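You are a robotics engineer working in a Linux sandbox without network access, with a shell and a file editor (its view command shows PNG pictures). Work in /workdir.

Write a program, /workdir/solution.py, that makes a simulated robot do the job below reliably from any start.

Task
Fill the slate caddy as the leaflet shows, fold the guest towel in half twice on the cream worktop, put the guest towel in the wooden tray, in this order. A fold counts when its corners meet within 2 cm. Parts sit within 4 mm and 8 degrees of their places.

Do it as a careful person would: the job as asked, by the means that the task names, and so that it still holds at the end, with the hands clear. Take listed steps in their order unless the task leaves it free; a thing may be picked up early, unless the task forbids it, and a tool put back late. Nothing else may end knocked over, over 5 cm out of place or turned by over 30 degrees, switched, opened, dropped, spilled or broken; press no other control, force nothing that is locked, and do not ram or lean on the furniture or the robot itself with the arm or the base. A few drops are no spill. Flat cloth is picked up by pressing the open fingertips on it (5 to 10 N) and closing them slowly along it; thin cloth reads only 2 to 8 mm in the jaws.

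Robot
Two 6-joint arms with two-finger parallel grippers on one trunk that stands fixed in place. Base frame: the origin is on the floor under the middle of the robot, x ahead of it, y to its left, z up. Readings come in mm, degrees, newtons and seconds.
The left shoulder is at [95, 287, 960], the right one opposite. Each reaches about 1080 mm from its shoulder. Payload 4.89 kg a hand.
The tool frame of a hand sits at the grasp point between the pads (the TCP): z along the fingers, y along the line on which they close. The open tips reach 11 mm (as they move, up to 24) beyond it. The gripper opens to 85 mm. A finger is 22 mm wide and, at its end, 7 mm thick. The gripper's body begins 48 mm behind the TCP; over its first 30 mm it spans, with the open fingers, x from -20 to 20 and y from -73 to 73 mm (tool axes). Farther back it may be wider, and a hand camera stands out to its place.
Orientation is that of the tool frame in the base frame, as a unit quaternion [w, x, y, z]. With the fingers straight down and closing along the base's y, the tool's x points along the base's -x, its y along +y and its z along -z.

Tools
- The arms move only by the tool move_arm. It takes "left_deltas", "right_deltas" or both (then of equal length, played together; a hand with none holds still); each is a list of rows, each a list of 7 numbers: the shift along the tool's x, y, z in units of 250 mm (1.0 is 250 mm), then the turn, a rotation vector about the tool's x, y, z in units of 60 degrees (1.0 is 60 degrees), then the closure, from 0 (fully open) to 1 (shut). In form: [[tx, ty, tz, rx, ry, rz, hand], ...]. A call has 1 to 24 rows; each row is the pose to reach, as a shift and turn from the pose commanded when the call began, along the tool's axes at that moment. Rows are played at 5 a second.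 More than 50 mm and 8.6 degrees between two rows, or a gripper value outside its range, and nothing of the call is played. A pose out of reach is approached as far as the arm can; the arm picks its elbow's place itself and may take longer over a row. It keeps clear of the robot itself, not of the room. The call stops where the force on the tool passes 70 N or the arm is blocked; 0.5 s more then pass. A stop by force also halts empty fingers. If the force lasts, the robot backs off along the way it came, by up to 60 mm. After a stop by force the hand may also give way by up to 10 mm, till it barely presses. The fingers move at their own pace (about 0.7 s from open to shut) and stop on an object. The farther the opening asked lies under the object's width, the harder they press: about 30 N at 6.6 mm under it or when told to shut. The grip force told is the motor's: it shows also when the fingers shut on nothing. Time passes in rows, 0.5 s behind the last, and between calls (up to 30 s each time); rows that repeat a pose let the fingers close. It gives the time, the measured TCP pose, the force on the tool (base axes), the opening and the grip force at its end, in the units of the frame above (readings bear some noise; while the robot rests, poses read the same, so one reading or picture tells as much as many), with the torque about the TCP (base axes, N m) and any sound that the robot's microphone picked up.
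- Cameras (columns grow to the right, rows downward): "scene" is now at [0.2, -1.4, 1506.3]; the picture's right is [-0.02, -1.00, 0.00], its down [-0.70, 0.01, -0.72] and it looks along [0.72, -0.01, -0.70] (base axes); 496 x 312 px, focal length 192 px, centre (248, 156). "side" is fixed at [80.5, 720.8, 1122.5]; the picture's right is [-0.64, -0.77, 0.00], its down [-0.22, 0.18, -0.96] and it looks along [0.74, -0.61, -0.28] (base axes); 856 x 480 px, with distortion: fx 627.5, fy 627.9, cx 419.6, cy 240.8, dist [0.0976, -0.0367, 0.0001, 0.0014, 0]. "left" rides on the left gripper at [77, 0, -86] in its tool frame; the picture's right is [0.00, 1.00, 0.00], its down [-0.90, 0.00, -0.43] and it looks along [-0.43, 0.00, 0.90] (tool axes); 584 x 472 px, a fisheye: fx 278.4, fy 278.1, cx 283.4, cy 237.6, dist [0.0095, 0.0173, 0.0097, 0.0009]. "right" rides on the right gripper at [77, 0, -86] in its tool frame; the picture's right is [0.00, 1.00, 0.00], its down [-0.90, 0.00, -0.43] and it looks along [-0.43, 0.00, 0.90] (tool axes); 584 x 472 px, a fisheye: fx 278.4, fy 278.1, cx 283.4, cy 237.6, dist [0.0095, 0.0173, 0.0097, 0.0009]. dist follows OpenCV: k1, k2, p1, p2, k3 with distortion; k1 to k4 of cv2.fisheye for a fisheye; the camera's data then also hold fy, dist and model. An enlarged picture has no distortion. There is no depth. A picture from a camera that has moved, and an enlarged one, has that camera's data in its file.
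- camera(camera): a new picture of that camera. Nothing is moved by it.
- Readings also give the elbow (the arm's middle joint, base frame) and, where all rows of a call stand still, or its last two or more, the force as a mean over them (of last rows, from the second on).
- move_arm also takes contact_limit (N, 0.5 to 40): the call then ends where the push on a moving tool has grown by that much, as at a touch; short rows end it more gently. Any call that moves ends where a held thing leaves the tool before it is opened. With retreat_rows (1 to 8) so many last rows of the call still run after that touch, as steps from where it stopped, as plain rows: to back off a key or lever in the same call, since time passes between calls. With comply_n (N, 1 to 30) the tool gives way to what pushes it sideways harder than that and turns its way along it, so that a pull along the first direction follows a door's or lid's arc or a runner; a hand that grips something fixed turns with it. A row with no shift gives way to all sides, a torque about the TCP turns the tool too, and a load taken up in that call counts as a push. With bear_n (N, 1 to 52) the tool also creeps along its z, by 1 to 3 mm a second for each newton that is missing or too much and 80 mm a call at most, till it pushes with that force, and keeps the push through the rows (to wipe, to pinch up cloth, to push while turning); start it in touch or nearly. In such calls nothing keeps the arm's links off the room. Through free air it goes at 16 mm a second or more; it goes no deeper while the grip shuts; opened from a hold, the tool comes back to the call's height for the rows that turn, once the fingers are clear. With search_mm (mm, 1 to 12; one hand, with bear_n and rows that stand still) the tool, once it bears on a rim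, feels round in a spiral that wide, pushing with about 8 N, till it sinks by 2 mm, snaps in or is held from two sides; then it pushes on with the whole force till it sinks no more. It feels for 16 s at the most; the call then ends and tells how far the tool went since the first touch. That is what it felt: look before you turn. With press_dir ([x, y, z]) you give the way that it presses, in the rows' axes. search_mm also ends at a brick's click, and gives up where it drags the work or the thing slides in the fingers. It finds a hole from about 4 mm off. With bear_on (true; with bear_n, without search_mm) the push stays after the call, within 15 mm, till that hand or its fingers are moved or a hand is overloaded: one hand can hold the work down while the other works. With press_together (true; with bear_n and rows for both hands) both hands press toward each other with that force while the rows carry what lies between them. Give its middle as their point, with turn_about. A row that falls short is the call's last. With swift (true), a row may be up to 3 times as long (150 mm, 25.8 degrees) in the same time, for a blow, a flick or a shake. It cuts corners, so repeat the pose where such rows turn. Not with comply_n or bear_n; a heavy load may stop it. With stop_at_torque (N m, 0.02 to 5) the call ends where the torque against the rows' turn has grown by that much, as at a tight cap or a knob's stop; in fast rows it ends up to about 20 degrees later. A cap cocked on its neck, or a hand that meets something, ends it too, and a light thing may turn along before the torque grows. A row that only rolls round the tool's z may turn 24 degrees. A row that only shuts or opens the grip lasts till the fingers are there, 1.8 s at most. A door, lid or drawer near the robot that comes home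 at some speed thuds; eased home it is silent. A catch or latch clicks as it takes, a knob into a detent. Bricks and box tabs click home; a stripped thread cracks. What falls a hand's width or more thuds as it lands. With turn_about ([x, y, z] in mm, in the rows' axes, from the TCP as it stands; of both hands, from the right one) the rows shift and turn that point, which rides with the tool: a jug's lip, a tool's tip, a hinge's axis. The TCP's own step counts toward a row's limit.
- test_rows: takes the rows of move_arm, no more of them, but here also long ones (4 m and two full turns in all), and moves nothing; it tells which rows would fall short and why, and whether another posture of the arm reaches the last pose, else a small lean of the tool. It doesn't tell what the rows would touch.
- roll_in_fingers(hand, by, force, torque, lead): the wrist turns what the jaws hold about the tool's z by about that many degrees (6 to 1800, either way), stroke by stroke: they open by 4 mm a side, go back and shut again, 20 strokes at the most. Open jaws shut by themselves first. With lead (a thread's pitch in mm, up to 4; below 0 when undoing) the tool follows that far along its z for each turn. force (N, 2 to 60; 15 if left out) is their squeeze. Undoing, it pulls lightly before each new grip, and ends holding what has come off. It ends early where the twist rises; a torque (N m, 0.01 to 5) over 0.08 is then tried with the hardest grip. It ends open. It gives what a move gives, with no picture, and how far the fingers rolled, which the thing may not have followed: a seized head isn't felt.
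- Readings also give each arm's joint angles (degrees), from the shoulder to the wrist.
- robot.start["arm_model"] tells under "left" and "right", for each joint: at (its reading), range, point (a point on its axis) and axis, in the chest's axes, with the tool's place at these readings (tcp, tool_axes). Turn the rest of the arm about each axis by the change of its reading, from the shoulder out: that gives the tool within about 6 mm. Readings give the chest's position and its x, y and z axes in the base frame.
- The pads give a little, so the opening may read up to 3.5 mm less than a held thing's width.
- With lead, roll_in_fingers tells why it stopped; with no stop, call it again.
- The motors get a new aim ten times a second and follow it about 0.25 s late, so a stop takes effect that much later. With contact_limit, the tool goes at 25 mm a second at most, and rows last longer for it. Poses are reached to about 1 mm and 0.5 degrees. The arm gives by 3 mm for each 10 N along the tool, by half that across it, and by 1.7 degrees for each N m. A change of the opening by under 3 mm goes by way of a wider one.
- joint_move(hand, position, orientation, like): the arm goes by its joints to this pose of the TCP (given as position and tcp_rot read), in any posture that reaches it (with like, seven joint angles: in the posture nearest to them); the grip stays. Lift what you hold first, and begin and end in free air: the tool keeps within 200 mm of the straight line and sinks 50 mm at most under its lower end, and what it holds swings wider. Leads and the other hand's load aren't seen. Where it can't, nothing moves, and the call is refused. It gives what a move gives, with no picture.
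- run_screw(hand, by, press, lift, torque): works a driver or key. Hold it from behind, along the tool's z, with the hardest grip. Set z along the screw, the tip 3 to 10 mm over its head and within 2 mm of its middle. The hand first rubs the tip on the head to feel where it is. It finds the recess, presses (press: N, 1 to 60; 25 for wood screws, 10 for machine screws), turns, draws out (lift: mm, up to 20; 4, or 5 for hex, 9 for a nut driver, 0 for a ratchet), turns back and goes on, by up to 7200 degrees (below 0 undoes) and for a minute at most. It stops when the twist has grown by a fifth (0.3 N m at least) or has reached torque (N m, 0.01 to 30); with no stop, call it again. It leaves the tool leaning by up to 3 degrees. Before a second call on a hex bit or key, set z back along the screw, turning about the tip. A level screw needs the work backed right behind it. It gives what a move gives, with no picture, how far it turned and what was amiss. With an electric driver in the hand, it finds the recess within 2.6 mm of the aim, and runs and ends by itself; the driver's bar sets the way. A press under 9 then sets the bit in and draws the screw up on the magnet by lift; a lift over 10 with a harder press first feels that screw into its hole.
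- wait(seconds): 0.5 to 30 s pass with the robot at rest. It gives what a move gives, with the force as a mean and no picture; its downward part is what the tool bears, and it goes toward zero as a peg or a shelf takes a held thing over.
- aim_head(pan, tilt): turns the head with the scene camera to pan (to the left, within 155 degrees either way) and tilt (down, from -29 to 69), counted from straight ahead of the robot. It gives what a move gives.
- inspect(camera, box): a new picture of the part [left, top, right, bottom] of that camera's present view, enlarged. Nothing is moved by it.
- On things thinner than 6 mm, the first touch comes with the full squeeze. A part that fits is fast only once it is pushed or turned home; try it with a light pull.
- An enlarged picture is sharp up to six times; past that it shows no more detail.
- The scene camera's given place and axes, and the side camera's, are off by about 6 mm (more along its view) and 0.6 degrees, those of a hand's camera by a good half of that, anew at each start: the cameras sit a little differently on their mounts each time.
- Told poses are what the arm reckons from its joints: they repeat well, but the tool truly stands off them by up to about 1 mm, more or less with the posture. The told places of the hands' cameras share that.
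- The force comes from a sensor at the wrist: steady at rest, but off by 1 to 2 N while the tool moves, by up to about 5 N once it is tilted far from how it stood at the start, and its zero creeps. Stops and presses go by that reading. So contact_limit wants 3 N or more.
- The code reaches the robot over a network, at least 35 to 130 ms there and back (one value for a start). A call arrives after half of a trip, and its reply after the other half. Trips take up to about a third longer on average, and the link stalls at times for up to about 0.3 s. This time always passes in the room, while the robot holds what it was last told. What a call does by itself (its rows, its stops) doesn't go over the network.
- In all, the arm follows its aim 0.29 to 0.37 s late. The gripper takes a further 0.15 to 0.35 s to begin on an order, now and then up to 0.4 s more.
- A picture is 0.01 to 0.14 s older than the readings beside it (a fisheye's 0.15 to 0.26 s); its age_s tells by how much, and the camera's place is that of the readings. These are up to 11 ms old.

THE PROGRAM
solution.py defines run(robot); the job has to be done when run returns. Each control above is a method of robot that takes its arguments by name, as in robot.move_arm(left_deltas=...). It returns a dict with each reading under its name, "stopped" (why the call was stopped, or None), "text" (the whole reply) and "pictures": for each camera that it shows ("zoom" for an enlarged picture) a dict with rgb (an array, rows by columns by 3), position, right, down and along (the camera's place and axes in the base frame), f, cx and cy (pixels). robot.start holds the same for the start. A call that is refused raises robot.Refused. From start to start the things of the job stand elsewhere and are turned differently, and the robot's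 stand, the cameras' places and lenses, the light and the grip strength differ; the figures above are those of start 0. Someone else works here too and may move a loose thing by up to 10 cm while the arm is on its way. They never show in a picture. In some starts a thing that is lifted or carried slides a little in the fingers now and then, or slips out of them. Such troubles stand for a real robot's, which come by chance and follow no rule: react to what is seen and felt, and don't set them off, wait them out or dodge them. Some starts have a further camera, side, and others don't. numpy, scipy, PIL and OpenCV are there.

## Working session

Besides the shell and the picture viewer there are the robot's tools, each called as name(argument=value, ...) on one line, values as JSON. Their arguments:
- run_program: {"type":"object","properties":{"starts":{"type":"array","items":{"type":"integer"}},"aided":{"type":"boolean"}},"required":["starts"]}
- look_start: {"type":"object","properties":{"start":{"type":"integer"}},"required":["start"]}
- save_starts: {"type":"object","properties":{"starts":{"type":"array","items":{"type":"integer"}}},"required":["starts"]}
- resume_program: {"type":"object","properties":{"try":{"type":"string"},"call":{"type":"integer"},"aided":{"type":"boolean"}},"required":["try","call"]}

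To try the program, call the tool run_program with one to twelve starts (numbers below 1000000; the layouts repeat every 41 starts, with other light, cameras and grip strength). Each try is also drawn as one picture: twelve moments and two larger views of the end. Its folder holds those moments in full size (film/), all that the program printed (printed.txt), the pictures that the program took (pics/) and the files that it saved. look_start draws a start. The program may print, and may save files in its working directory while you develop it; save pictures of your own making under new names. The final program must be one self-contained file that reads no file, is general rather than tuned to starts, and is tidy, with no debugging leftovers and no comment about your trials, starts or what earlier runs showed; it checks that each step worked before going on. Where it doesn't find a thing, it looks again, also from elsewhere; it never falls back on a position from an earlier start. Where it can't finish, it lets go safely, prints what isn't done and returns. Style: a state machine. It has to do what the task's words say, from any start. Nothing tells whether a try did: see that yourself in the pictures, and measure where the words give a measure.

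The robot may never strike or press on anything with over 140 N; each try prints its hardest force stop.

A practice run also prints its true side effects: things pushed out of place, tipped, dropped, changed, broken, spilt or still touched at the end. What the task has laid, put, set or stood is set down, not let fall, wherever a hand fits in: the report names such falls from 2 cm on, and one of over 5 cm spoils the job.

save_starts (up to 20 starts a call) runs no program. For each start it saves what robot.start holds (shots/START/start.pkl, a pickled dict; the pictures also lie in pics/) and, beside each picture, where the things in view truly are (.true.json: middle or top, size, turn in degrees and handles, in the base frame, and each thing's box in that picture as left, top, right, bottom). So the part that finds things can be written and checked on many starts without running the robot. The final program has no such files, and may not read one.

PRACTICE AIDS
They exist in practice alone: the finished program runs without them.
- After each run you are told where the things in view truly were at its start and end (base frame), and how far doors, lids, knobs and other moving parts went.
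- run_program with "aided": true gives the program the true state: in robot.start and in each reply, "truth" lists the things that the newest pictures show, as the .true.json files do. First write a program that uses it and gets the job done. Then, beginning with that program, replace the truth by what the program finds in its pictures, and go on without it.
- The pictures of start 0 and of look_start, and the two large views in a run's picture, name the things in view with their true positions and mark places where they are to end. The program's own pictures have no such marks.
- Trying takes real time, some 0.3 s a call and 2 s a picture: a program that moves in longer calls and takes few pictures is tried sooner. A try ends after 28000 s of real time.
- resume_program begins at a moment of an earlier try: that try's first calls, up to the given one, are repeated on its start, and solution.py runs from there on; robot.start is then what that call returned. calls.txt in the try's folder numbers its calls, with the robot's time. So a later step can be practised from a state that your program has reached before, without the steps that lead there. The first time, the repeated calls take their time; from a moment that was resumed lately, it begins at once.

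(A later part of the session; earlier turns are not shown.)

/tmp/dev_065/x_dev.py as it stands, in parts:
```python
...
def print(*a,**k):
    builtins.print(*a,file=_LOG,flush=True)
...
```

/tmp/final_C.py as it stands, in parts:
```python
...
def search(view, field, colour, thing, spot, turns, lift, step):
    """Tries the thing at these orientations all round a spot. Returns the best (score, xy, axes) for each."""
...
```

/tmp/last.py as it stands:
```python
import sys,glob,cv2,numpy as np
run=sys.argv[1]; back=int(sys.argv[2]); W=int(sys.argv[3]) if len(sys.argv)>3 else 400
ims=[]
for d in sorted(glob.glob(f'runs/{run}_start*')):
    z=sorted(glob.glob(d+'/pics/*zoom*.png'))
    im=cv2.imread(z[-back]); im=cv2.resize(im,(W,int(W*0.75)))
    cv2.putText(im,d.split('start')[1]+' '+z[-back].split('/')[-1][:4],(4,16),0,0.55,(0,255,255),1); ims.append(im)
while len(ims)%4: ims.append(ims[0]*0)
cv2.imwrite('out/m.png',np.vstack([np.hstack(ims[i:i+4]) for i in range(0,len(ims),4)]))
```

View /workdir/out/m.png

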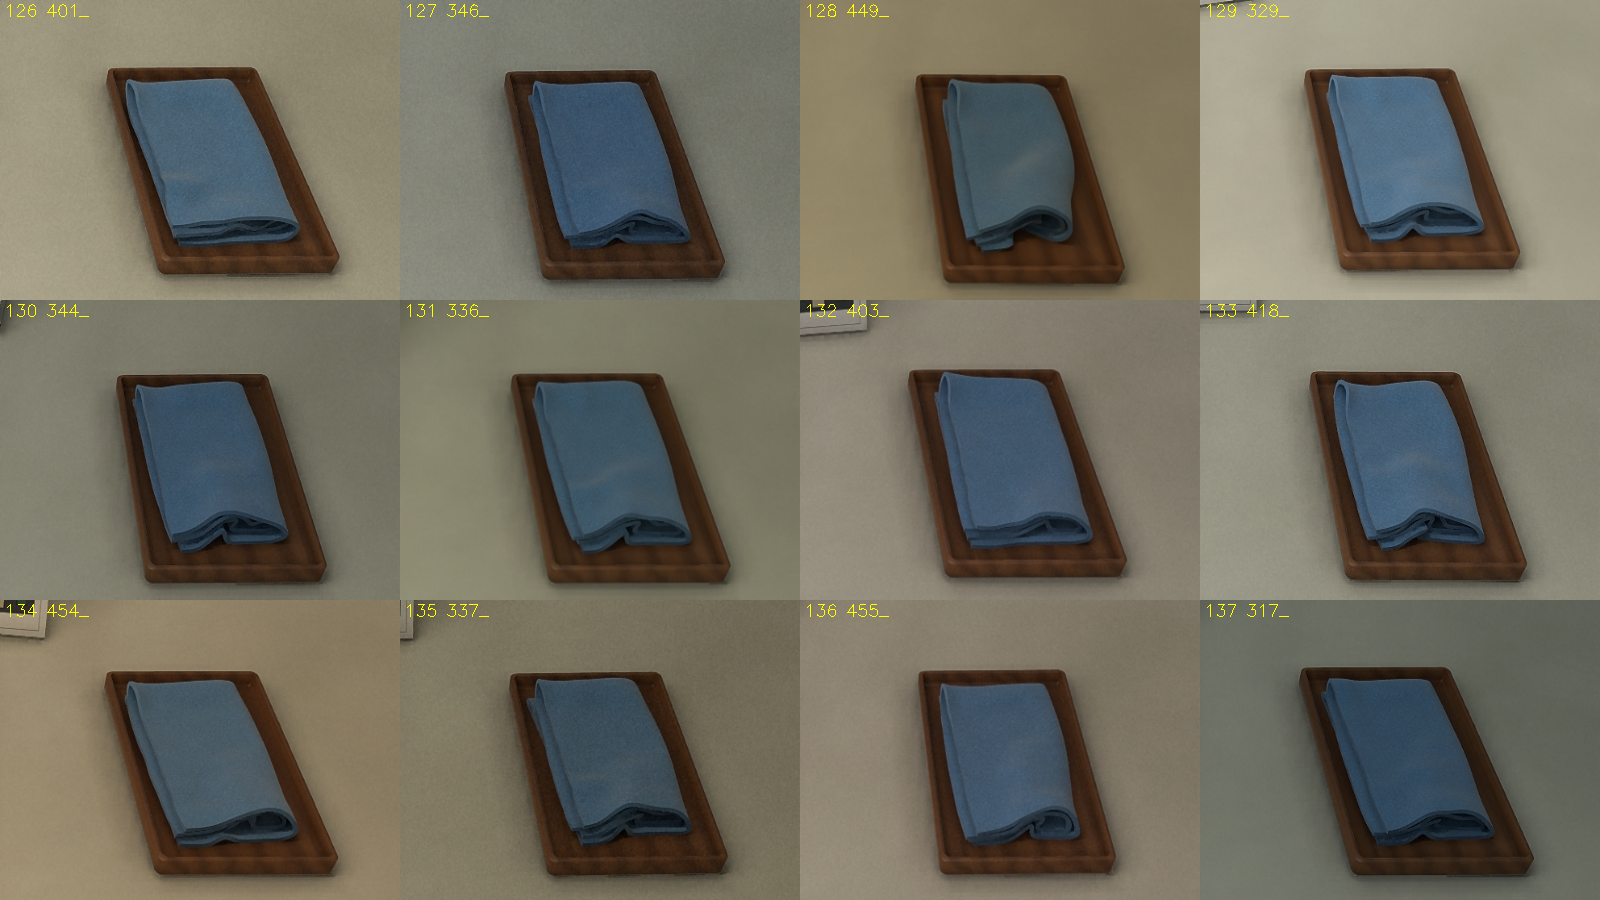

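```bash
cd /workdir; cat dev/folds.py; sed -n 1,93p dev/x_log.py; ls runs | tail -60 | tr '\n' ' '
```

```text
# folds.py run: true corner gaps at each stage
import sys,re,glob,numpy as np
for f in sorted(glob.glob(f'/workdir/runs/{sys.argv[1]}*/log.txt')):
    out=[]; st=''
    for l in open(f):
        if 'STATE' in l: st=l.split()[-1]
        m=re.search(r'towel (sheet|held down|laid|down) (\[\[.*\]\]) open (\S+)',l)
        if '] ears' in l: out.append('\n   ears '+l.split('ears')[1].strip())
        if m and m[1]=='sheet':
            C=np.array(eval(m[2].replace(' ',',')),float)
            if float(m[3])>0.38:
                prs=[(0,1),(3,2)]; d=[(C[a]-C[b])*(1 if C[a][2]>C[b][2] else -1) for a,b in prs]; d=d if C[0][1]>C[3][1] else d[::-1]
                out.append('F1 '+' '.join(f'({x[0]:.0f},{x[1]:.0f})' for x in d))
            else:
                C=C[np.argsort(C[:,2])]; D=C-C[0]
                out.append(('T ' if st=='check_tray' else 'F2 ')+''.join(f'({x[0]:.0f},{x[1]:.0f})' for x in D[1:])+f' z{D[3,2]:.0f} max{max(np.hypot(*(a-b)[:2]) for a in C for b in C):.0f}')
    print(f.split('/')[-2],' | '.join(out))

import time, pickle, builtins, traceback
_LOG=open('log.txt','a')
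def _f(v):
    if isinstance(v,(float,np.floating)): return f'{v:.2f}' if abs(v)<10 else f'{v:.1f}'
    if isinstance(v,(np.ndarray,list,tuple)): return '['+' '.join(_f(x) for x in v)+']'
    return str(v)
def note(*a): builtins.print(f"[{S.n} {S.r['t']:.0f}s]",*map(_f,a),file=_LOG,flush=True)
TN={'caddy':'slate caddy','tray':'wooden tray','soap':'guest soap'}
class Spy:
    def __init__(s,robot):
        s._r=robot; s.start=robot.start; s.Refused=robot.Refused; s.truth={}; s._note(robot.start); s.n=0; s.t0=time.time(); s.k=0; s.last=None
    def _note(s,r):
        for t in r.get('truth') or []: s.truth[t['name']]=t
        if 'left_position' in r: s.r=r
        return r
    def __getattr__(s,k):
        f=getattr(s._r,k)
        def g(**a):
            r=s._note(f(**a)); s.n+=1
            if r.get('stopped') and 'changed by as much' not in r['stopped']: note('  STOP',r['stopped'][:200])
            if 'ound' in r.get('text','') and 'sound' in r: note('  SOUND',r.get('sound'))
            return r
        return g
    def err(s,t):
        T=t.name!='tray' and s.truth.get(TN.get(t.name,t.name)) or s.truth.get('mini '+t.name)
        if t.p is None: return 'none'
        if not T: return '@'+_f(t.middle)+('' if t.standing else ' lying')
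        return 'e'+_f(t.middle-T['centre']+[0,0,-0.5*(t.size[2]%2 and isinstance(t,Bottle))])+('' if isinstance(t,Bottle) else f" y{wrap(bearing(t.R[:,1])-T['yaw'],180):.1f}")+(f" TILT{T['tilt']}" if T['tilt'] else '')+('' if t.standing else ' lying')
    def keep(s,tag,v,yes=True):
        if not yes: return
        s.k+=1
        d={k:x for k,x in vars(v).items() if k in('rgb','told_origin','told_axes','focal','middle','fisheye','size','area')}
        pickle.dump(dict(tag=tag,view=d,error=v.camera.error,white=v.camera.white,screens=[(x.p,x.radii) for x in v.screens],truth=dict(s.truth),n=s.n,
            aim={h:vars(s.job.arms.measured(h)) for h in HANDS},things={t.name:(t.p,t.R) for t in s.job.things()}),open(f'v{s.k:03d}.pkl','wb'))
    def first(s,J,state): return state if s.start.get('t',1)<0.01 else restore(J)
    def enter(s,J,name):
        note('STATE',name); snapshot(J,name)
        return name in STOP or s.r['t']>T_MAX
    def own(s): return np.array(s.truth['guest towel']['own_corners']) if 'guest towel' in s.truth else np.zeros((4,3))
    def st(s,tag=''):
        r=s.r; note(tag,*[f"{h[0]} {np.round(r[h+'_position']).astype(int).tolist()} F{r[h+'_force']} w{r[h+'_grip_width']}" for h in HANDS])
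    def tw(s,tag=''):
        if 'guest towel' not in s.truth: return
        t=s.truth['guest towel']; note('    towel',tag,np.array(t['own_corners']).astype(int).tolist(),'open',t['lies_open'],'top',t['top_z'])
    def snap(s):
        if s.truth: s.camera(camera='scene')
    def near(s,p,R=np.eye(3)):
        C=s.own(); k=np.argmin(np.linalg.norm(C-p,axis=1)); return f"c{k}"+_f(np.round((C[k]-p)@R).astype(int))
    def nb(s,J,view,corners,way):
        H=J.arms.aim[J.holder]; C=s.own(); k=np.argmin(np.linalg.norm(C-H.p,axis=1)); B=C[3-k]; d=B-H.p
        e=[np.linalg.norm(np.cross(unit(c.p-view.origin),B-view.origin)) for c in corners]
        note(f'  look yaw {H.yaw:.0f}/{way:.0f} holds c{k}@{dist(C[k],H.p):.0f} B r{np.hypot(*d[:2]):.0f} az{bearing(d):.0f} dz{d[2]:.0f}',*[f"{'B' if x<15 else 'x'}(e{x:.0f} d{H.p[2]-c.p[2]:.0f} a{c.angle:.0f} s{np.degrees(np.arcsin(c.edges[:,2].min())):.0f})" for x,c in zip(e,corners)])
def _plain(v):
    if isinstance(v,Thing): return ('T',v.name)
    if isinstance(v,(Pose,Grip,Flap,Sheet,Corner)): return ('O',type(v).__name__,{k:_plain(x) for k,x in vars(v).items()})
    if isinstance(v,dict): return ('D',{k:_plain(x) for k,x in v.items()})
    if isinstance(v,list): return ('L',[_plain(x) for x in v])
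    if isinstance(v,tuple): return ('U',[_plain(x) for x in v])
    if callable(v): return ('M',v.__name__)
    return ('V',v)
def _unplain(J,v,T):
    k=v[0]
    if k=='T': return T[v[1]]
    if k=='O':
        c=globals()[v[1]]; o=c.__new__(c); vars(o).update({a:_unplain(J,x,T) for a,x in v[2].items()}); return o
    if k=='D': return {a:_unplain(J,x,T) for a,x in v[1].items()}
    if k=='L': return [_unplain(J,x,T) for x in v[1]]
    if k=='U': return tuple(_unplain(J,x,T) for x in v[1])
    if k=='M': return getattr(J,v[1])
    return v[1]
def snapshot(J,name):
    d=dict(state=name,n=S.n,t=S.r['t'],pos=[S.r[h+'_position'] for h in HANDS],truth=S.truth,
        attrs={k:_plain(v) for k,v in vars(J).items() if k not in('robot','arms','eyes') and not callable(v)},aim=_plain(J.arms.aim),
        things={t.name:(t.p,t.R) for t in (J.caddy,J.tray,J.leaflet,J.worktop,*J.parts)},upset=[t.name for t in J.parts if t.upset],
        cams={k:(c.error,c.white) for k,c in J.eyes.cameras.items()},area=J.eyes.area)
    pickle.dump(d,open(f'snap_{S.n:04d}.pkl','wb'))
def restore(J):
    import glob
    J.arms.wait(0.5); r=S.r; pos=np.array([r[h+'_position'] for h in HANDS]); best=None
    for f in glob.glob('/workdir/runs/*/snap_*.pkl'):
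        d=pickle.load(open(f,'rb')); e=np.abs(pos-d['pos']).sum()+abs(r['t']-0.7-d['t'])
        if best is None or e<best[0]: best=(e,f,d)
    e,f,d=best; S.n=d['n']+1; S.truth=d['truth']; note('RESUME',f,e,d['state'])
    T={t.name:t for t in (J.caddy,J.tray,J.leaflet,J.worktop,*J.parts)}
    for n,(p,R) in d['things'].items(): T[n].p,T[n].R=p,R
    for n in d.get('upset',[]): T[n].upset=True
    for k,v in d['attrs'].items(): setattr(J,k,_unplain(J,v,T))
    for k,(e,w) in d['cams'].items(): J.eyes.cameras[k].error,J.eyes.cameras[k].white=e,w
    J.eyes.area=d['area']; J.arms.aim=_unplain(J,d['aim'],T)
    if J.seated: J.settle_seated()
    J.eyes.wide=J.eyes.view('scene',S.camera(camera='scene')['pictures']['scene'])
    return getattr(J,d['state'])
057_start70 057_start71 058_start58 059_start59 059_start60 059_start62 059_start63 059_start64 059_start65 059_start67 059_start68 059_start69 059_start70 059_start71 059_start72 060_start58 060_start59 060_start62 060_start63 060_start65 060_start68 061_start58 062_start59 063_start62 064_start65 065_start112 065_start113 066_start112 067_start114 067_start115 067_start116 067_start117 067_start118 067_start119 067_start120 067_start121 067_start122 067_start123 067_start124 067_start125 068_start63 069_start82 069_start85 069_start88 069_start93 069_start95 069_start96 070_start97 071_start126 071_start127 071_start128 071_start129 071_start130 071_start131 071_start132 071_start133 071_start134 071_start135 071_start136 071_start137 
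```

```bash
cd /workdir; tail -32 runs/070_start97/log.txt | cut -c1-230
```

```text
[211 335s] stretched 259 l [657, -27, 1190] F[-0.2, -2.2, -0.8] w2.6 r [657, -285, 1190] F[0.0, 1.7, 0.9] w2.6
[213 337s]     towel spread [[676 -298 773] [656 -297 1190] [657 -23 1190] [645 -25 777]] open 0.06 top 1190.0
[213 337s] true ears [c2[9 0 0] c1[12 0 0]]
[213 337s] widths 90.0 [276.6 271.5 269.2 268.4 268.6 268.4 269.7]
[213 337s] STATE lay_towel
[216 345s]     towel laid [[643 -302 743] [862 -297 986] [861 -21 984] [636 -27 745]] open 0.57 top 987.0
[216 345s] hems [[[638.2 -25.7 742.0] 94.0] [[646.0 -302.8 742.0] 86.9]]
[216 345s] STATE fold_lengthwise
[218 349s]     towel held down [[642 -302 743] [674 -298 783] [672 -21 783] [636 -27 745]] open 0.52 top 783.0
[220 352s] STATE check_fold
[225 359s] track caddy 1.00 e[0.81 -0.35 0.00] y0.4
[226 359s]     towel sheet [[642 -302 743] [642 -298 750] [638 -23 750] [636 -27 744]] open 0.52 top 757.0
[226 359s] sheet [[635.8 -22.7] [642.6 -303.5]] [[836.7 -17.9] [838.1 -299.9]] w [280.9 282.0] l [201.0 195.6] skew 1.38 rough 0.52
[226 359s] STATE slide_towel
[229 369s] slid l [300, 740, 1060] F[-0.6, 0.0, -1.1] w39.6 r [671, -162, 758] F[1.6, -1.1, 5.4] w85.5
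[230 370s] STATE check_fold
[234 375s] track caddy 1.00 e[0.77 -0.36 0.00] y0.4
[235 375s]     towel sheet [[575 -302 737] [574 -299 748] [576 -22 750] [574 -26 743]] open 0.51 top 756.0
[235 375s] sheet [[572.0 -20.1] [570.8 -304.6]] [[772.4 -24.7] [770.3 -301.8]] w [284.5 277.1] l [200.5 199.5] skew -0.24 rough 0.83
[235 375s] STATE fold_across
[235 375s] near left bow 24 -1.00 86.0
[240 389s] clamp l [569, -291, 743] F[-2.9, -1.1, 3.2] w5.3 r [753, -290, 789] F[-0.1, 0.4, 0.3] w44.6
[240 389s] clamped c1[-8 1 5]
[242 392s] pinch l [569, -291, 744] F[-1.8, -0.9, 2.5] w5.3 r [754, -273, 769] F[-0.6, -3.7, 10.9] w10.6
[244 400s] down l [579, -24, 766] F[-2.8, -0.9, 1.8] w5.0 r [746, -72, 790] F[0.0, -0.3, 4.6] w10.6
[245 400s]     towel down [[585 -11 766] [583 -21 764] [577 -22 745] [575 -26 740]] open 0.26 top 779.0
[249 411s] STATE draw_towel_in
[254 420s] track caddy 1.00 e[0.66 -0.41 0.00] y0.4
[255 420s]     towel sheet [[582 -18 761] [582 -15 753] [577 -22 748] [575 -26 742]] open 0.27 top 773.0
[258 429s] slid l [300, 739, 1061] F[-0.3, -0.5, -1.1] w21.4 r [721, -78, 766] F[-2.1, 0.0, 6.0] w85.5
[259 430s] STATE check_fold
[259 430s] end 1216.9
```

```bash
cd /workdir; for r in 045 059 060 069 070; do python3 dev/folds.py $r | cut -c1-260; done; grep -h -A12 "STATE stow_towel" runs/059_start59/log.txt runs/060_start62/log.txt | cut -c1-200
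```

```text
045_start17 F1 (0,4) (-4,8) | F1 (0,4) (-5,8) | F2 (0,4)(1,6)(-1,-2) z22 max8 | T (2,3)(2,2)(-4,-9) z18 max13
045_start19 F1 (7,3) (-6,9) | F1 (6,4) (-8,9)
045_start24 F1 (2,2) (-1,5) | F1 (2,2) (-3,5) | F2 (2,2)(0,4)(0,0) z22 max4 | T (3,2)(-2,-1)(-5,-9) z21 max14
045_start36 F1 (2,4) (-2,6) | F1 (1,5) (-5,7)
045_start39 F1 (3,2) (-1,6) | F1 (3,2) (-2,6) | F2 (3,2)(-1,1)(-5,-6) z21 max11 | T (5,2)(0,0)(-9,-12) z17 max20
045_start41 
045_start44 
045_start49 F1 (4,5) (-3,8) | F1 (0,6) (-3,8)
045_start5 F1 (2,2) (-3,6) | F1 (1,3) (-4,6) | F2 (1,3)(-2,3)(-4,-6) z23 max10 | T (1,-2)(-6,-4)(-11,-18) z18 max21
045_start51 F1 (4,5) (-1,8) | F1 (2,5) (-2,8)
045_start53 F1 (3,6) (-3,10) | F1 (3,5) (-4,10) | F2 (-37,-40)(6,5)(-26,-29) z8 max62
045_start55 F1 (-1,2) (0,5) | F1 (-1,2) (0,4) | F2 (-1,2)(5,7)(-3,-5) z21 max14 | T (-2,-2)(5,4)(-2,-9) z17 max15
059_start59 F1 (2,2) (-2,6) | F1 (1,2) (-4,7) | F2 (1,2)(1,4)(-1,4) z23 max4 | T (6,3)(4,6)(1,2) z18 max7
059_start60 F1 (4,2) (-4,8) | F1 (3,2) (-4,8) | F2 (2,3)(0,5)(-1,-2) z21 max7 | T (6,5)(4,7)(3,-3) z18 max10
059_start62 F1 (0,3) (-1,7) | F1 (0,3) (-2,8) | F2 (-1,4)(3,12)(2,10) z25 max12 | T (1,2)(6,13)(7,5) z19 max14
059_start63 F1 (4,0) (-1,6) | F1 (3,0) (-1,6) | F2 (4,0)(2,3)(-4,-7) z21 max12 | T (8,2)(5,6)(-3,-8) z17 max16
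059_start64 F1 (7,6) (-5,13) | F1 (6,6) (-5,12) | F2 (7,6)(-2,1)(3,15) z18 max15
059_start65 F1 (2,3) (-1,7) | F1 (2,3) (-2,7) | F2 (2,3)(2,7)(3,15) z21 max15 | T (7,4)(5,10)(6,16) z17 max17
059_start67 F1 (1,2) (-4,6) | F1 (1,2) (-5,6) | F2 (1,2)(2,7)(5,14) z16 max15 | T (2,3)(4,7)(9,12) z15 max15
059_start68 F1 (6,2) (1,9) | F1 (6,3) (0,9) | F2 (7,3)(2,5)(1,11) z22 max11 | T (8,3)(4,7)(3,11) z17 max11
059_start69 F1 (0,5) (-3,10) | F1 (-1,6) (-4,10) | F2 (-1,6)(2,8)(-3,1) z22 max9 | T (4,4)(6,8)(1,-4) z17 max13
059_start70 F1 (5,2) (-9,8) | F1 (3,3) (-8,8) | F2 (3,3)(-7,7)(-5,1) z23 max11 | T (7,5)(-1,8)(1,-1) z18 max9
059_start71 F1 (4,4) (-3,6) | F1 (2,3) (-2,6) | F2 (1,2)(0,7)(-4,-1) z25 max9 | T (7,5)(8,13)(7,5) z17 max15
059_start72 F1 (2,4) (-2,3) | F1 (3,3) (-2,4) | F2 (2,4)(-3,4)(-6,-4) z23 max11 | T (6,6)(1,7)(0,-2) z19 max10
060_start58 
060_start59 
060_start62 F1 (4,6) (-5,11) | F1 (4,7) (-6,10) | F2 (4,8)(0,7)(0,3) z18 max9 | F2 (3,7)(-1,6)(0,1) z18 max8
060_start63 F1 (0,2) (0,4) | F1 (-1,1) (0,3) | F2 (-1,1)(4,6)(-2,-7) z21 max14 | F2 (0,2)(4,6)(-1,-7) z18 max14 | F2 (-1,1)(4,6)(-2,-8) z21 max15 | T (2,1)(8,7)(4,-6) z18 max14
060_start65 F1 (-1,1) (-2,5) | F1 (-1,1) (-4,5) | F2 (0,2)(-1,5)(-5,-6) z24 max12 | F2 (1,2)(0,5)(-3,-7) z22 max12
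060_start68 F1 (4,6) (-4,10) | F1 (4,7) (-5,9) | F2 (4,7)(1,10)(8,13) z22 max15 | F2 (4,8)(1,9)(9,13) z21 max16 | F2 (4,8)(0,9)(8,12) z21 max14
069_start82 F1 (1,4) (-1,10) | F1 (1,3) (-1,10) | F1 (1,5) (-1,6) | F1 (1,4) (-2,5) | F2 (1,5)(4,12)(7,20) z19 max21 | F2 (1,5)(4,12)(5,15) z15 max16 | F2 (0,4)(4,12)(3,13) z19 max13 | F1 (3,-3) (6,2) | F1 (1,-4) (5,1) | F2 (1,-1)(6,10)(1,8) z19 max12 | F2 (0,
069_start85 F1 (2,3) (-5,11) | F1 (2,3) (-5,10) | F1 (0,4) (-4,5) | F1 (-4,5) (-4,5) | F2 (-4,4)(-4,9)(-7,-3) z24 max12 | F2 (2,4)(2,9)(-1,-4) z17 max13 | F2 (-3,5)(-4,10)(-7,-3) z23 max13
069_start88 F1 (6,2) (-3,9) | F1 (6,2) (-4,8) | F1 (2,0) (2,5) | F1 (1,-1) (0,5) | F2 (1,1)(4,12)(4,14) z22 max15 | F2 (1,1)(5,12)(3,8) z19 max13 | F2 (0,1)(4,12)(1,5) z23 max13
069_start93 F1 (1,3) (-3,5) | F1 (1,3) (-7,5) | F1 (5,5) (-5,8) | F1 (2,4) (-4,8) | F2 (3,5)(-3,6)(-3,1) z24 max7 | F2 (5,5)(-1,5)(1,0) z16 max7 | F2 (3,5)(-3,5)(-2,-1) z24 max8
069_start95 F1 (12,5) (-2,10) | F1 (12,5) (-5,11) | F1 (3,4) (4,-13) | F1 (3,4) (5,-13) | F2 (3,6)(-6,3)(0,5) z18 max9 | F2 (3,5)(-5,3)(0,2) z18 max8 | F2 (3,6)(-5,4)(-1,3) z18 max8
069_start96 F1 (1,1) (-2,3) | F1 (1,1) (-2,3) | F1 (4,5) (-5,10) | F1 (3,5) (-6,10) | F2 (2,6)(1,14)(6,18) z15 max19 | F2 (2,6)(1,13)(6,17) z15 max18 | F2 (2,5)(0,12)(5,15) z17 max16
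070_start97 F1 (2,4) (-0,4) | F1 (2,4) (-1,3) | F2 (2,4)(7,11)(7,8) z19 max13
[241 407s] STATE stow_towel
[246 420s] clamp l [300, 740, 1062] F[0.3, -0.5, -0.1] w22.3 r [568, -36, 750] F[2.1, 3.7, 1.0] w8.7
[246 420s] clamped c1[-15 4 11]
[247 425s] STATE carry_towel
[250 430s] tray 0.58 @[770.3 -435.8 751.0] 8.70
[250 430s] STATE lay_in_tray
[252 437s] in l [300, 740, 1062] F[0.2, 0.3, 0.0] w22.3 r [675, -382, 783] F[1.3, 2.8, 0.2] w8.7
[253 437s]     towel in [[680 -366 770] [677 -369 771] [681 -363 773] [682 -363 769]] open 0.25 top 796.0
[254 439s] STATE check_tray
[259 447s] track caddy 1.00 e[1.95 0.09 0.00] y-0.2
[260 447s]     towel sheet [[675 -366 755] [669 -369 749] [670 -367 767] [673 -363 760]] open 0.26 top 781.0
[260 447s] in tray 147.6 236.7 1.00
[260 447s] STATE check_caddy
```

```bash
cd /workdir; cat > /tmp/f2.py <<'E'
import re,glob,numpy as np
rows=[]
for f in sorted(glob.glob('runs/0[4567]*/log.txt')):
    if f<'runs/045': continue
    L=open(f).read().split('\n')
    for i,l in enumerate(L):
        if 'STATE fold_across' not in l: continue
        seg=L[i+1:i+22]; g=lambda k:next((x for x in seg if k in x),None)
        if not g('towel down') or not g('towel sheet'): continue
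        C=lambda l:np.array(eval(re.search(r'(\[\[.*\]\])',l)[1].replace(' ',',')),float)
        pre=C(next(x for x in L[i::-1] if 'towel sheet' in x)); sh=next(x for x in L[i::-1] if '] sheet' in x)
        D,E=C(g('towel down')),C(g('towel sheet'))
        left=np.argsort(-pre[:,1])[:2]; right=np.argsort(-pre[:,1])[2:]
        b,s2=left[np.argsort(pre[left,2])]; t,s3=right[np.argsort(pre[right,2])]
        near=g('] near').split()[3]; ws=[float(x) for x in re.findall(r'w([\d.]+)',g('] pinch'))]
        wn,wf=ws if near=='left' else ws[::-1]
        rel=lambda X:' '.join('(%d,%d)'%tuple((X[k]-X[b])[:2]) for k in (s2,s3,t))
        print(f.split('/')[1][:3],f.split('/')[1][9:].ljust(3),near[0],'bow',g('] near').split()[5].ljust(2),'wn %.1f wf %4.1f'%(wn,wf),'sR %2d'%(pre[s3,1]-pre[t,1]),g('clamped').split('clamped')[1].ljust(14),'down',rel(D).ljust(26),'end',rel(E).ljust(26),'z',int(E[t,2]-E[b,2]),'bmove',(E[b]-pre[b])[:2].astype(int))
E
python3 /tmp/f2.py
```

```text
045 17  r bow 36 wn 4.8 wf 12.8 sR  8  c3[-3 1 4]    down (0,4) (2,-5) (8,13)        end (0,4) (1,6) (-1,-2)        z 22 bmove [0 3]
045 24  l bow 36 wn 5.5 wf 12.9 sR  5  c1[-8 2 3]    down (2,2) (0,-3) (4,11)        end (2,2) (0,4) (0,0)          z 22 bmove [0 2]
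045 39  l bow 36 wn 5.2 wf 10.8 sR  6  c3[-6 1 6]    down (2,2) (-2,-6) (1,8)        end (3,2) (-1,1) (-5,-6)       z 21 bmove [1 6]
045 5   l bow 36 wn 5.5 wf 13.7 sR  6  c3[-8 2 4]    down (1,3) (-3,-6) (4,10)       end (1,3) (-2,3) (-4,-6)       z 23 bmove [0 9]
045 53  l bow 36 wn 4.8 wf 12.4 sR 10  c3[-5 1 2]    down (6,5) (-42,-47) (-23,-36)  end (6,5) (-26,-29) (-37,-40)  z 2 bmove [13 46]
045 55  l bow 36 wn 4.8 wf  4.8 sR  4  c3[-8 2 6]    down (-1,2) (5,2) (7,15)        end (-1,2) (5,7) (-3,-5)       z 21 bmove [0 1]
049 19  l bow 24 wn 4.8 wf 11.6 sR 10  c3[-3 1 3]    down (5,6) (4,5) (8,20)         end (4,7) (0,9) (4,21)         z 21 bmove [2 2]
049 36  l bow 12 wn 4.4 wf 11.5 sR 11  c3[-2 0 4]    down (5,8) (0,-1) (6,19)        end (4,8) (-2,7) (-4,1)        z 22 bmove [ 0 11]
049 44  l bow 24 wn 5.5 wf 13.7 sR  7  c3[-7 1 5]    down (4,6) (8,9) (11,24)        end (4,6) (9,14) (6,12)        z 21 bmove [0 2]
049 49  l bow 12 wn 4.8 wf 11.6 sR  9  c3[-6 2 4]    down (1,5) (8,8) (11,25)        end (1,5) (6,15) (7,20)        z 22 bmove [1 1]
049 53  l bow 24 wn 4.3 wf 11.5 sR  9  c3[-5 1 6]    down (6,7) (4,3) (9,20)         end (6,7) (3,9) (-1,5)         z 23 bmove [ 0 10]
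049 57  r bow 36 wn 4.4 wf 12.9 sR 11  c3[-3 1 4]    down (2,10) (3,11) (10,31)      end (2,11) (-1,16) (5,28)      z 21 bmove [2 3]
049 61  l bow 24 wn 4.9 wf  9.7 sR  9  c1[-5 2 3]    down (3,6) (7,5) (14,22)        end (4,6) (6,12) (9,17)        z 20 bmove [1 4]
049 66  l bow 24 wn 5.0 wf 11.6 sR  8  c3[-7 1 2]    down (5,5) (4,2) (9,16)         end (6,5) (4,9) (2,2)          z 22 bmove [0 8]
049 74  l bow 12 wn 5.3 wf 12.9 sR  7  c3[-5 1 3]    down (5,4) (6,10) (6,26)        end (5,4) (6,18) (4,17)        z 23 bmove [ 1 -2]
049 76  l bow 12 wn 4.4 wf  7.2 sR 15  c0[3 0 -4]    down (6,9) (-7,0) (7,23)        end (6,10) (-6,8) (0,14)       z 25 bmove [0 2]
049 81  l bow 24 wn 5.3 wf 13.6 sR 10  c3[-3 1 6]    down (0,7) (4,5) (9,20)         end (0,7) (4,11) (0,1)         z 23 bmove [1 4]
058 58  r bow 36 wn 5.1 wf 14.1 sR 10  c3[-2 1 4]    down (1,6) (-1,-5) (4,12)       end (0,6) (-3,5) (-7,-3)       z 22 bmove [2 7]
059 59  l bow 24 wn 5.3 wf 12.9 sR  7  c3[-5 1 5]    down (1,3) (3,-4) (8,12)        end (1,2) (1,4) (-1,4)         z 23 bmove [2 3]
059 60  l bow 12 wn 5.6 wf 14.1 sR  8  c0[-5 2 4]    down (2,2) (2,-10) (6,7)        end (2,3) (0,5) (-1,-2)        z 21 bmove [ 1 11]
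059 62  l bow 24 wn 5.0 wf 11.9 sR  8  c3[-8 1 4]    down (-1,3) (4,7) (8,23)        end (-1,4) (3,12) (2,10)       z 25 bmove [ 1 -1]
059 63  l bow 24 wn 5.2 wf 12.5 sR  6  c3[-5 2 2]    down (4,0) (2,-4) (4,11)        end (4,0) (2,3) (-4,-7)        z 21 bmove [0 1]
059 64  r bow 36 wn 4.5 wf  7.2 sR 12  c3[1 1 2]     down (7,6) (1,-4) (7,17)        end (7,6) (-2,1) (3,15)        z 18 bmove [1 3]
059 65  l bow 24 wn 4.8 wf 11.6 sR  7  c3[-7 2 5]    down (2,3) (4,0) (7,16)         end (2,3) (2,7) (3,15)         z 21 bmove [1 2]
059 67  l bow 24 wn 4.8 wf  9.9 sR  6  c1[-7 0 4]    down (1,3) (4,2) (9,17)         end (1,2) (2,7) (5,14)         z 16 bmove [2 1]
059 68  l bow 24 wn 5.3 wf 12.5 sR  9  c3[-5 1 3]    down (6,2) (4,-1) (3,17)        end (7,3) (2,5) (1,11)         z 22 bmove [1 1]
059 69  l bow 12 wn 4.4 wf 12.8 sR 10  c3[-2 1 6]    down (0,5) (3,0) (8,15)         end (-1,6) (2,8) (-3,1)        z 22 bmove [2 1]
059 70  l bow 24 wn 5.3 wf  7.3 sR  8  c2[-5 1 -3]   down (3,3) (-5,-2) (4,15)       end (3,3) (-7,7) (-5,1)        z 23 bmove [1 2]
059 71  l bow 24 wn 5.0 wf  9.4 sR  6  c2[-9 1 2]    down (2,3) (0,-3) (4,13)        end (1,2) (0,7) (-4,-1)        z 25 bmove [1 8]
059 72  l bow 24 wn 5.2 wf 11.6 sR  4  c1[-7 1 4]    down (2,5) (0,-3) (4,11)        end (2,4) (-3,4) (-6,-4)       z 23 bmove [2 7]
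060 62  l bow 12 wn 5.0 wf 12.2 sR 10  c0[-4 1 2]    down (3,7) (-2,-4) (5,14)       end (4,8) (0,7) (0,3)          z 18 bmove [ 1 11]
060 63  l bow 24 wn 5.2 wf  5.6 sR  3  c3[-5 1 3]    down (0,2) (5,-2) (6,11)        end (-1,1) (4,6) (-2,-7)       z 21 bmove [ 0 -1]
060 65  l bow 24 wn 5.2 wf 11.6 sR  5  c3[-6 1 4]    down (-1,1) (0,-4) (5,11)       end (0,2) (-1,5) (-5,-6)       z 24 bmove [1 3]
060 68  l bow 24 wn 5.0 wf  5.3 sR  9  c1[-4 0 0]    down (5,7) (3,4) (10,22)        end (4,7) (1,10) (8,13)        z 22 bmove [1 1]
069 82  l bow 24 wn 5.2 wf 12.4 sR  5  c3[-11 1 4]   down (1,5) (6,9) (10,23)        end (1,5) (4,12) (7,20)        z 19 bmove [0 0]
069 82  l bow 24 wn 5.2 wf  9.2 sR  1  c0[-11 1 6]   down (1,-2) (6,5) (4,16)        end (1,-1) (6,10) (1,8)        z 19 bmove [ 3 -1]
069 85  l bow 24 wn 4.8 wf 11.2 sR  5  c3[-9 2 1]    down (-4,4) (-3,2) (2,16)       end (-4,4) (-4,9) (-7,-3)      z 24 bmove [0 6]
069 88  l bow 24 wn 5.6 wf 12.3 sR  5  c0[-8 1 6]    down (0,0) (6,4) (8,18)         end (1,1) (4,12) (4,14)        z 22 bmove [0 1]
069 93  l bow 24 wn 5.2 wf 12.8 sR  8  c0[-3 0 1]    down (3,5) (-3,-7) (3,10)       end (3,5) (-3,6) (-3,1)        z 24 bmove [1 7]
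069 95  r bow 36 wn 4.4 wf 12.2 sR -13  c0[0 1 -4]    down (3,5) (4,14) (-3,-5)       end (3,6) (0,5) (-6,3)         z 13 bmove [4 5]
069 96  l bow 24 wn 4.8 wf 12.0 sR 10  c1[-6 1 1]    down (3,6) (3,7) (11,23)        end (2,6) (1,14) (6,18)        z 15 bmove [ 1 -1]
070 97  l bow 24 wn 5.3 wf 10.6 sR  3  c1[-8 1 5]    down (2,4) (8,5) (10,15)        end (2,4) (7,11) (7,8)         z 19 bmove [1 0]
```

```bash
cd /workdir; md5sum solution.py /tmp/final_C.py
```

```text
294b5fff991a53ce8e9723b991a007a3  solution.py
294b5fff991a53ce8e9723b991a007a3  /tmp/final_C.py
```

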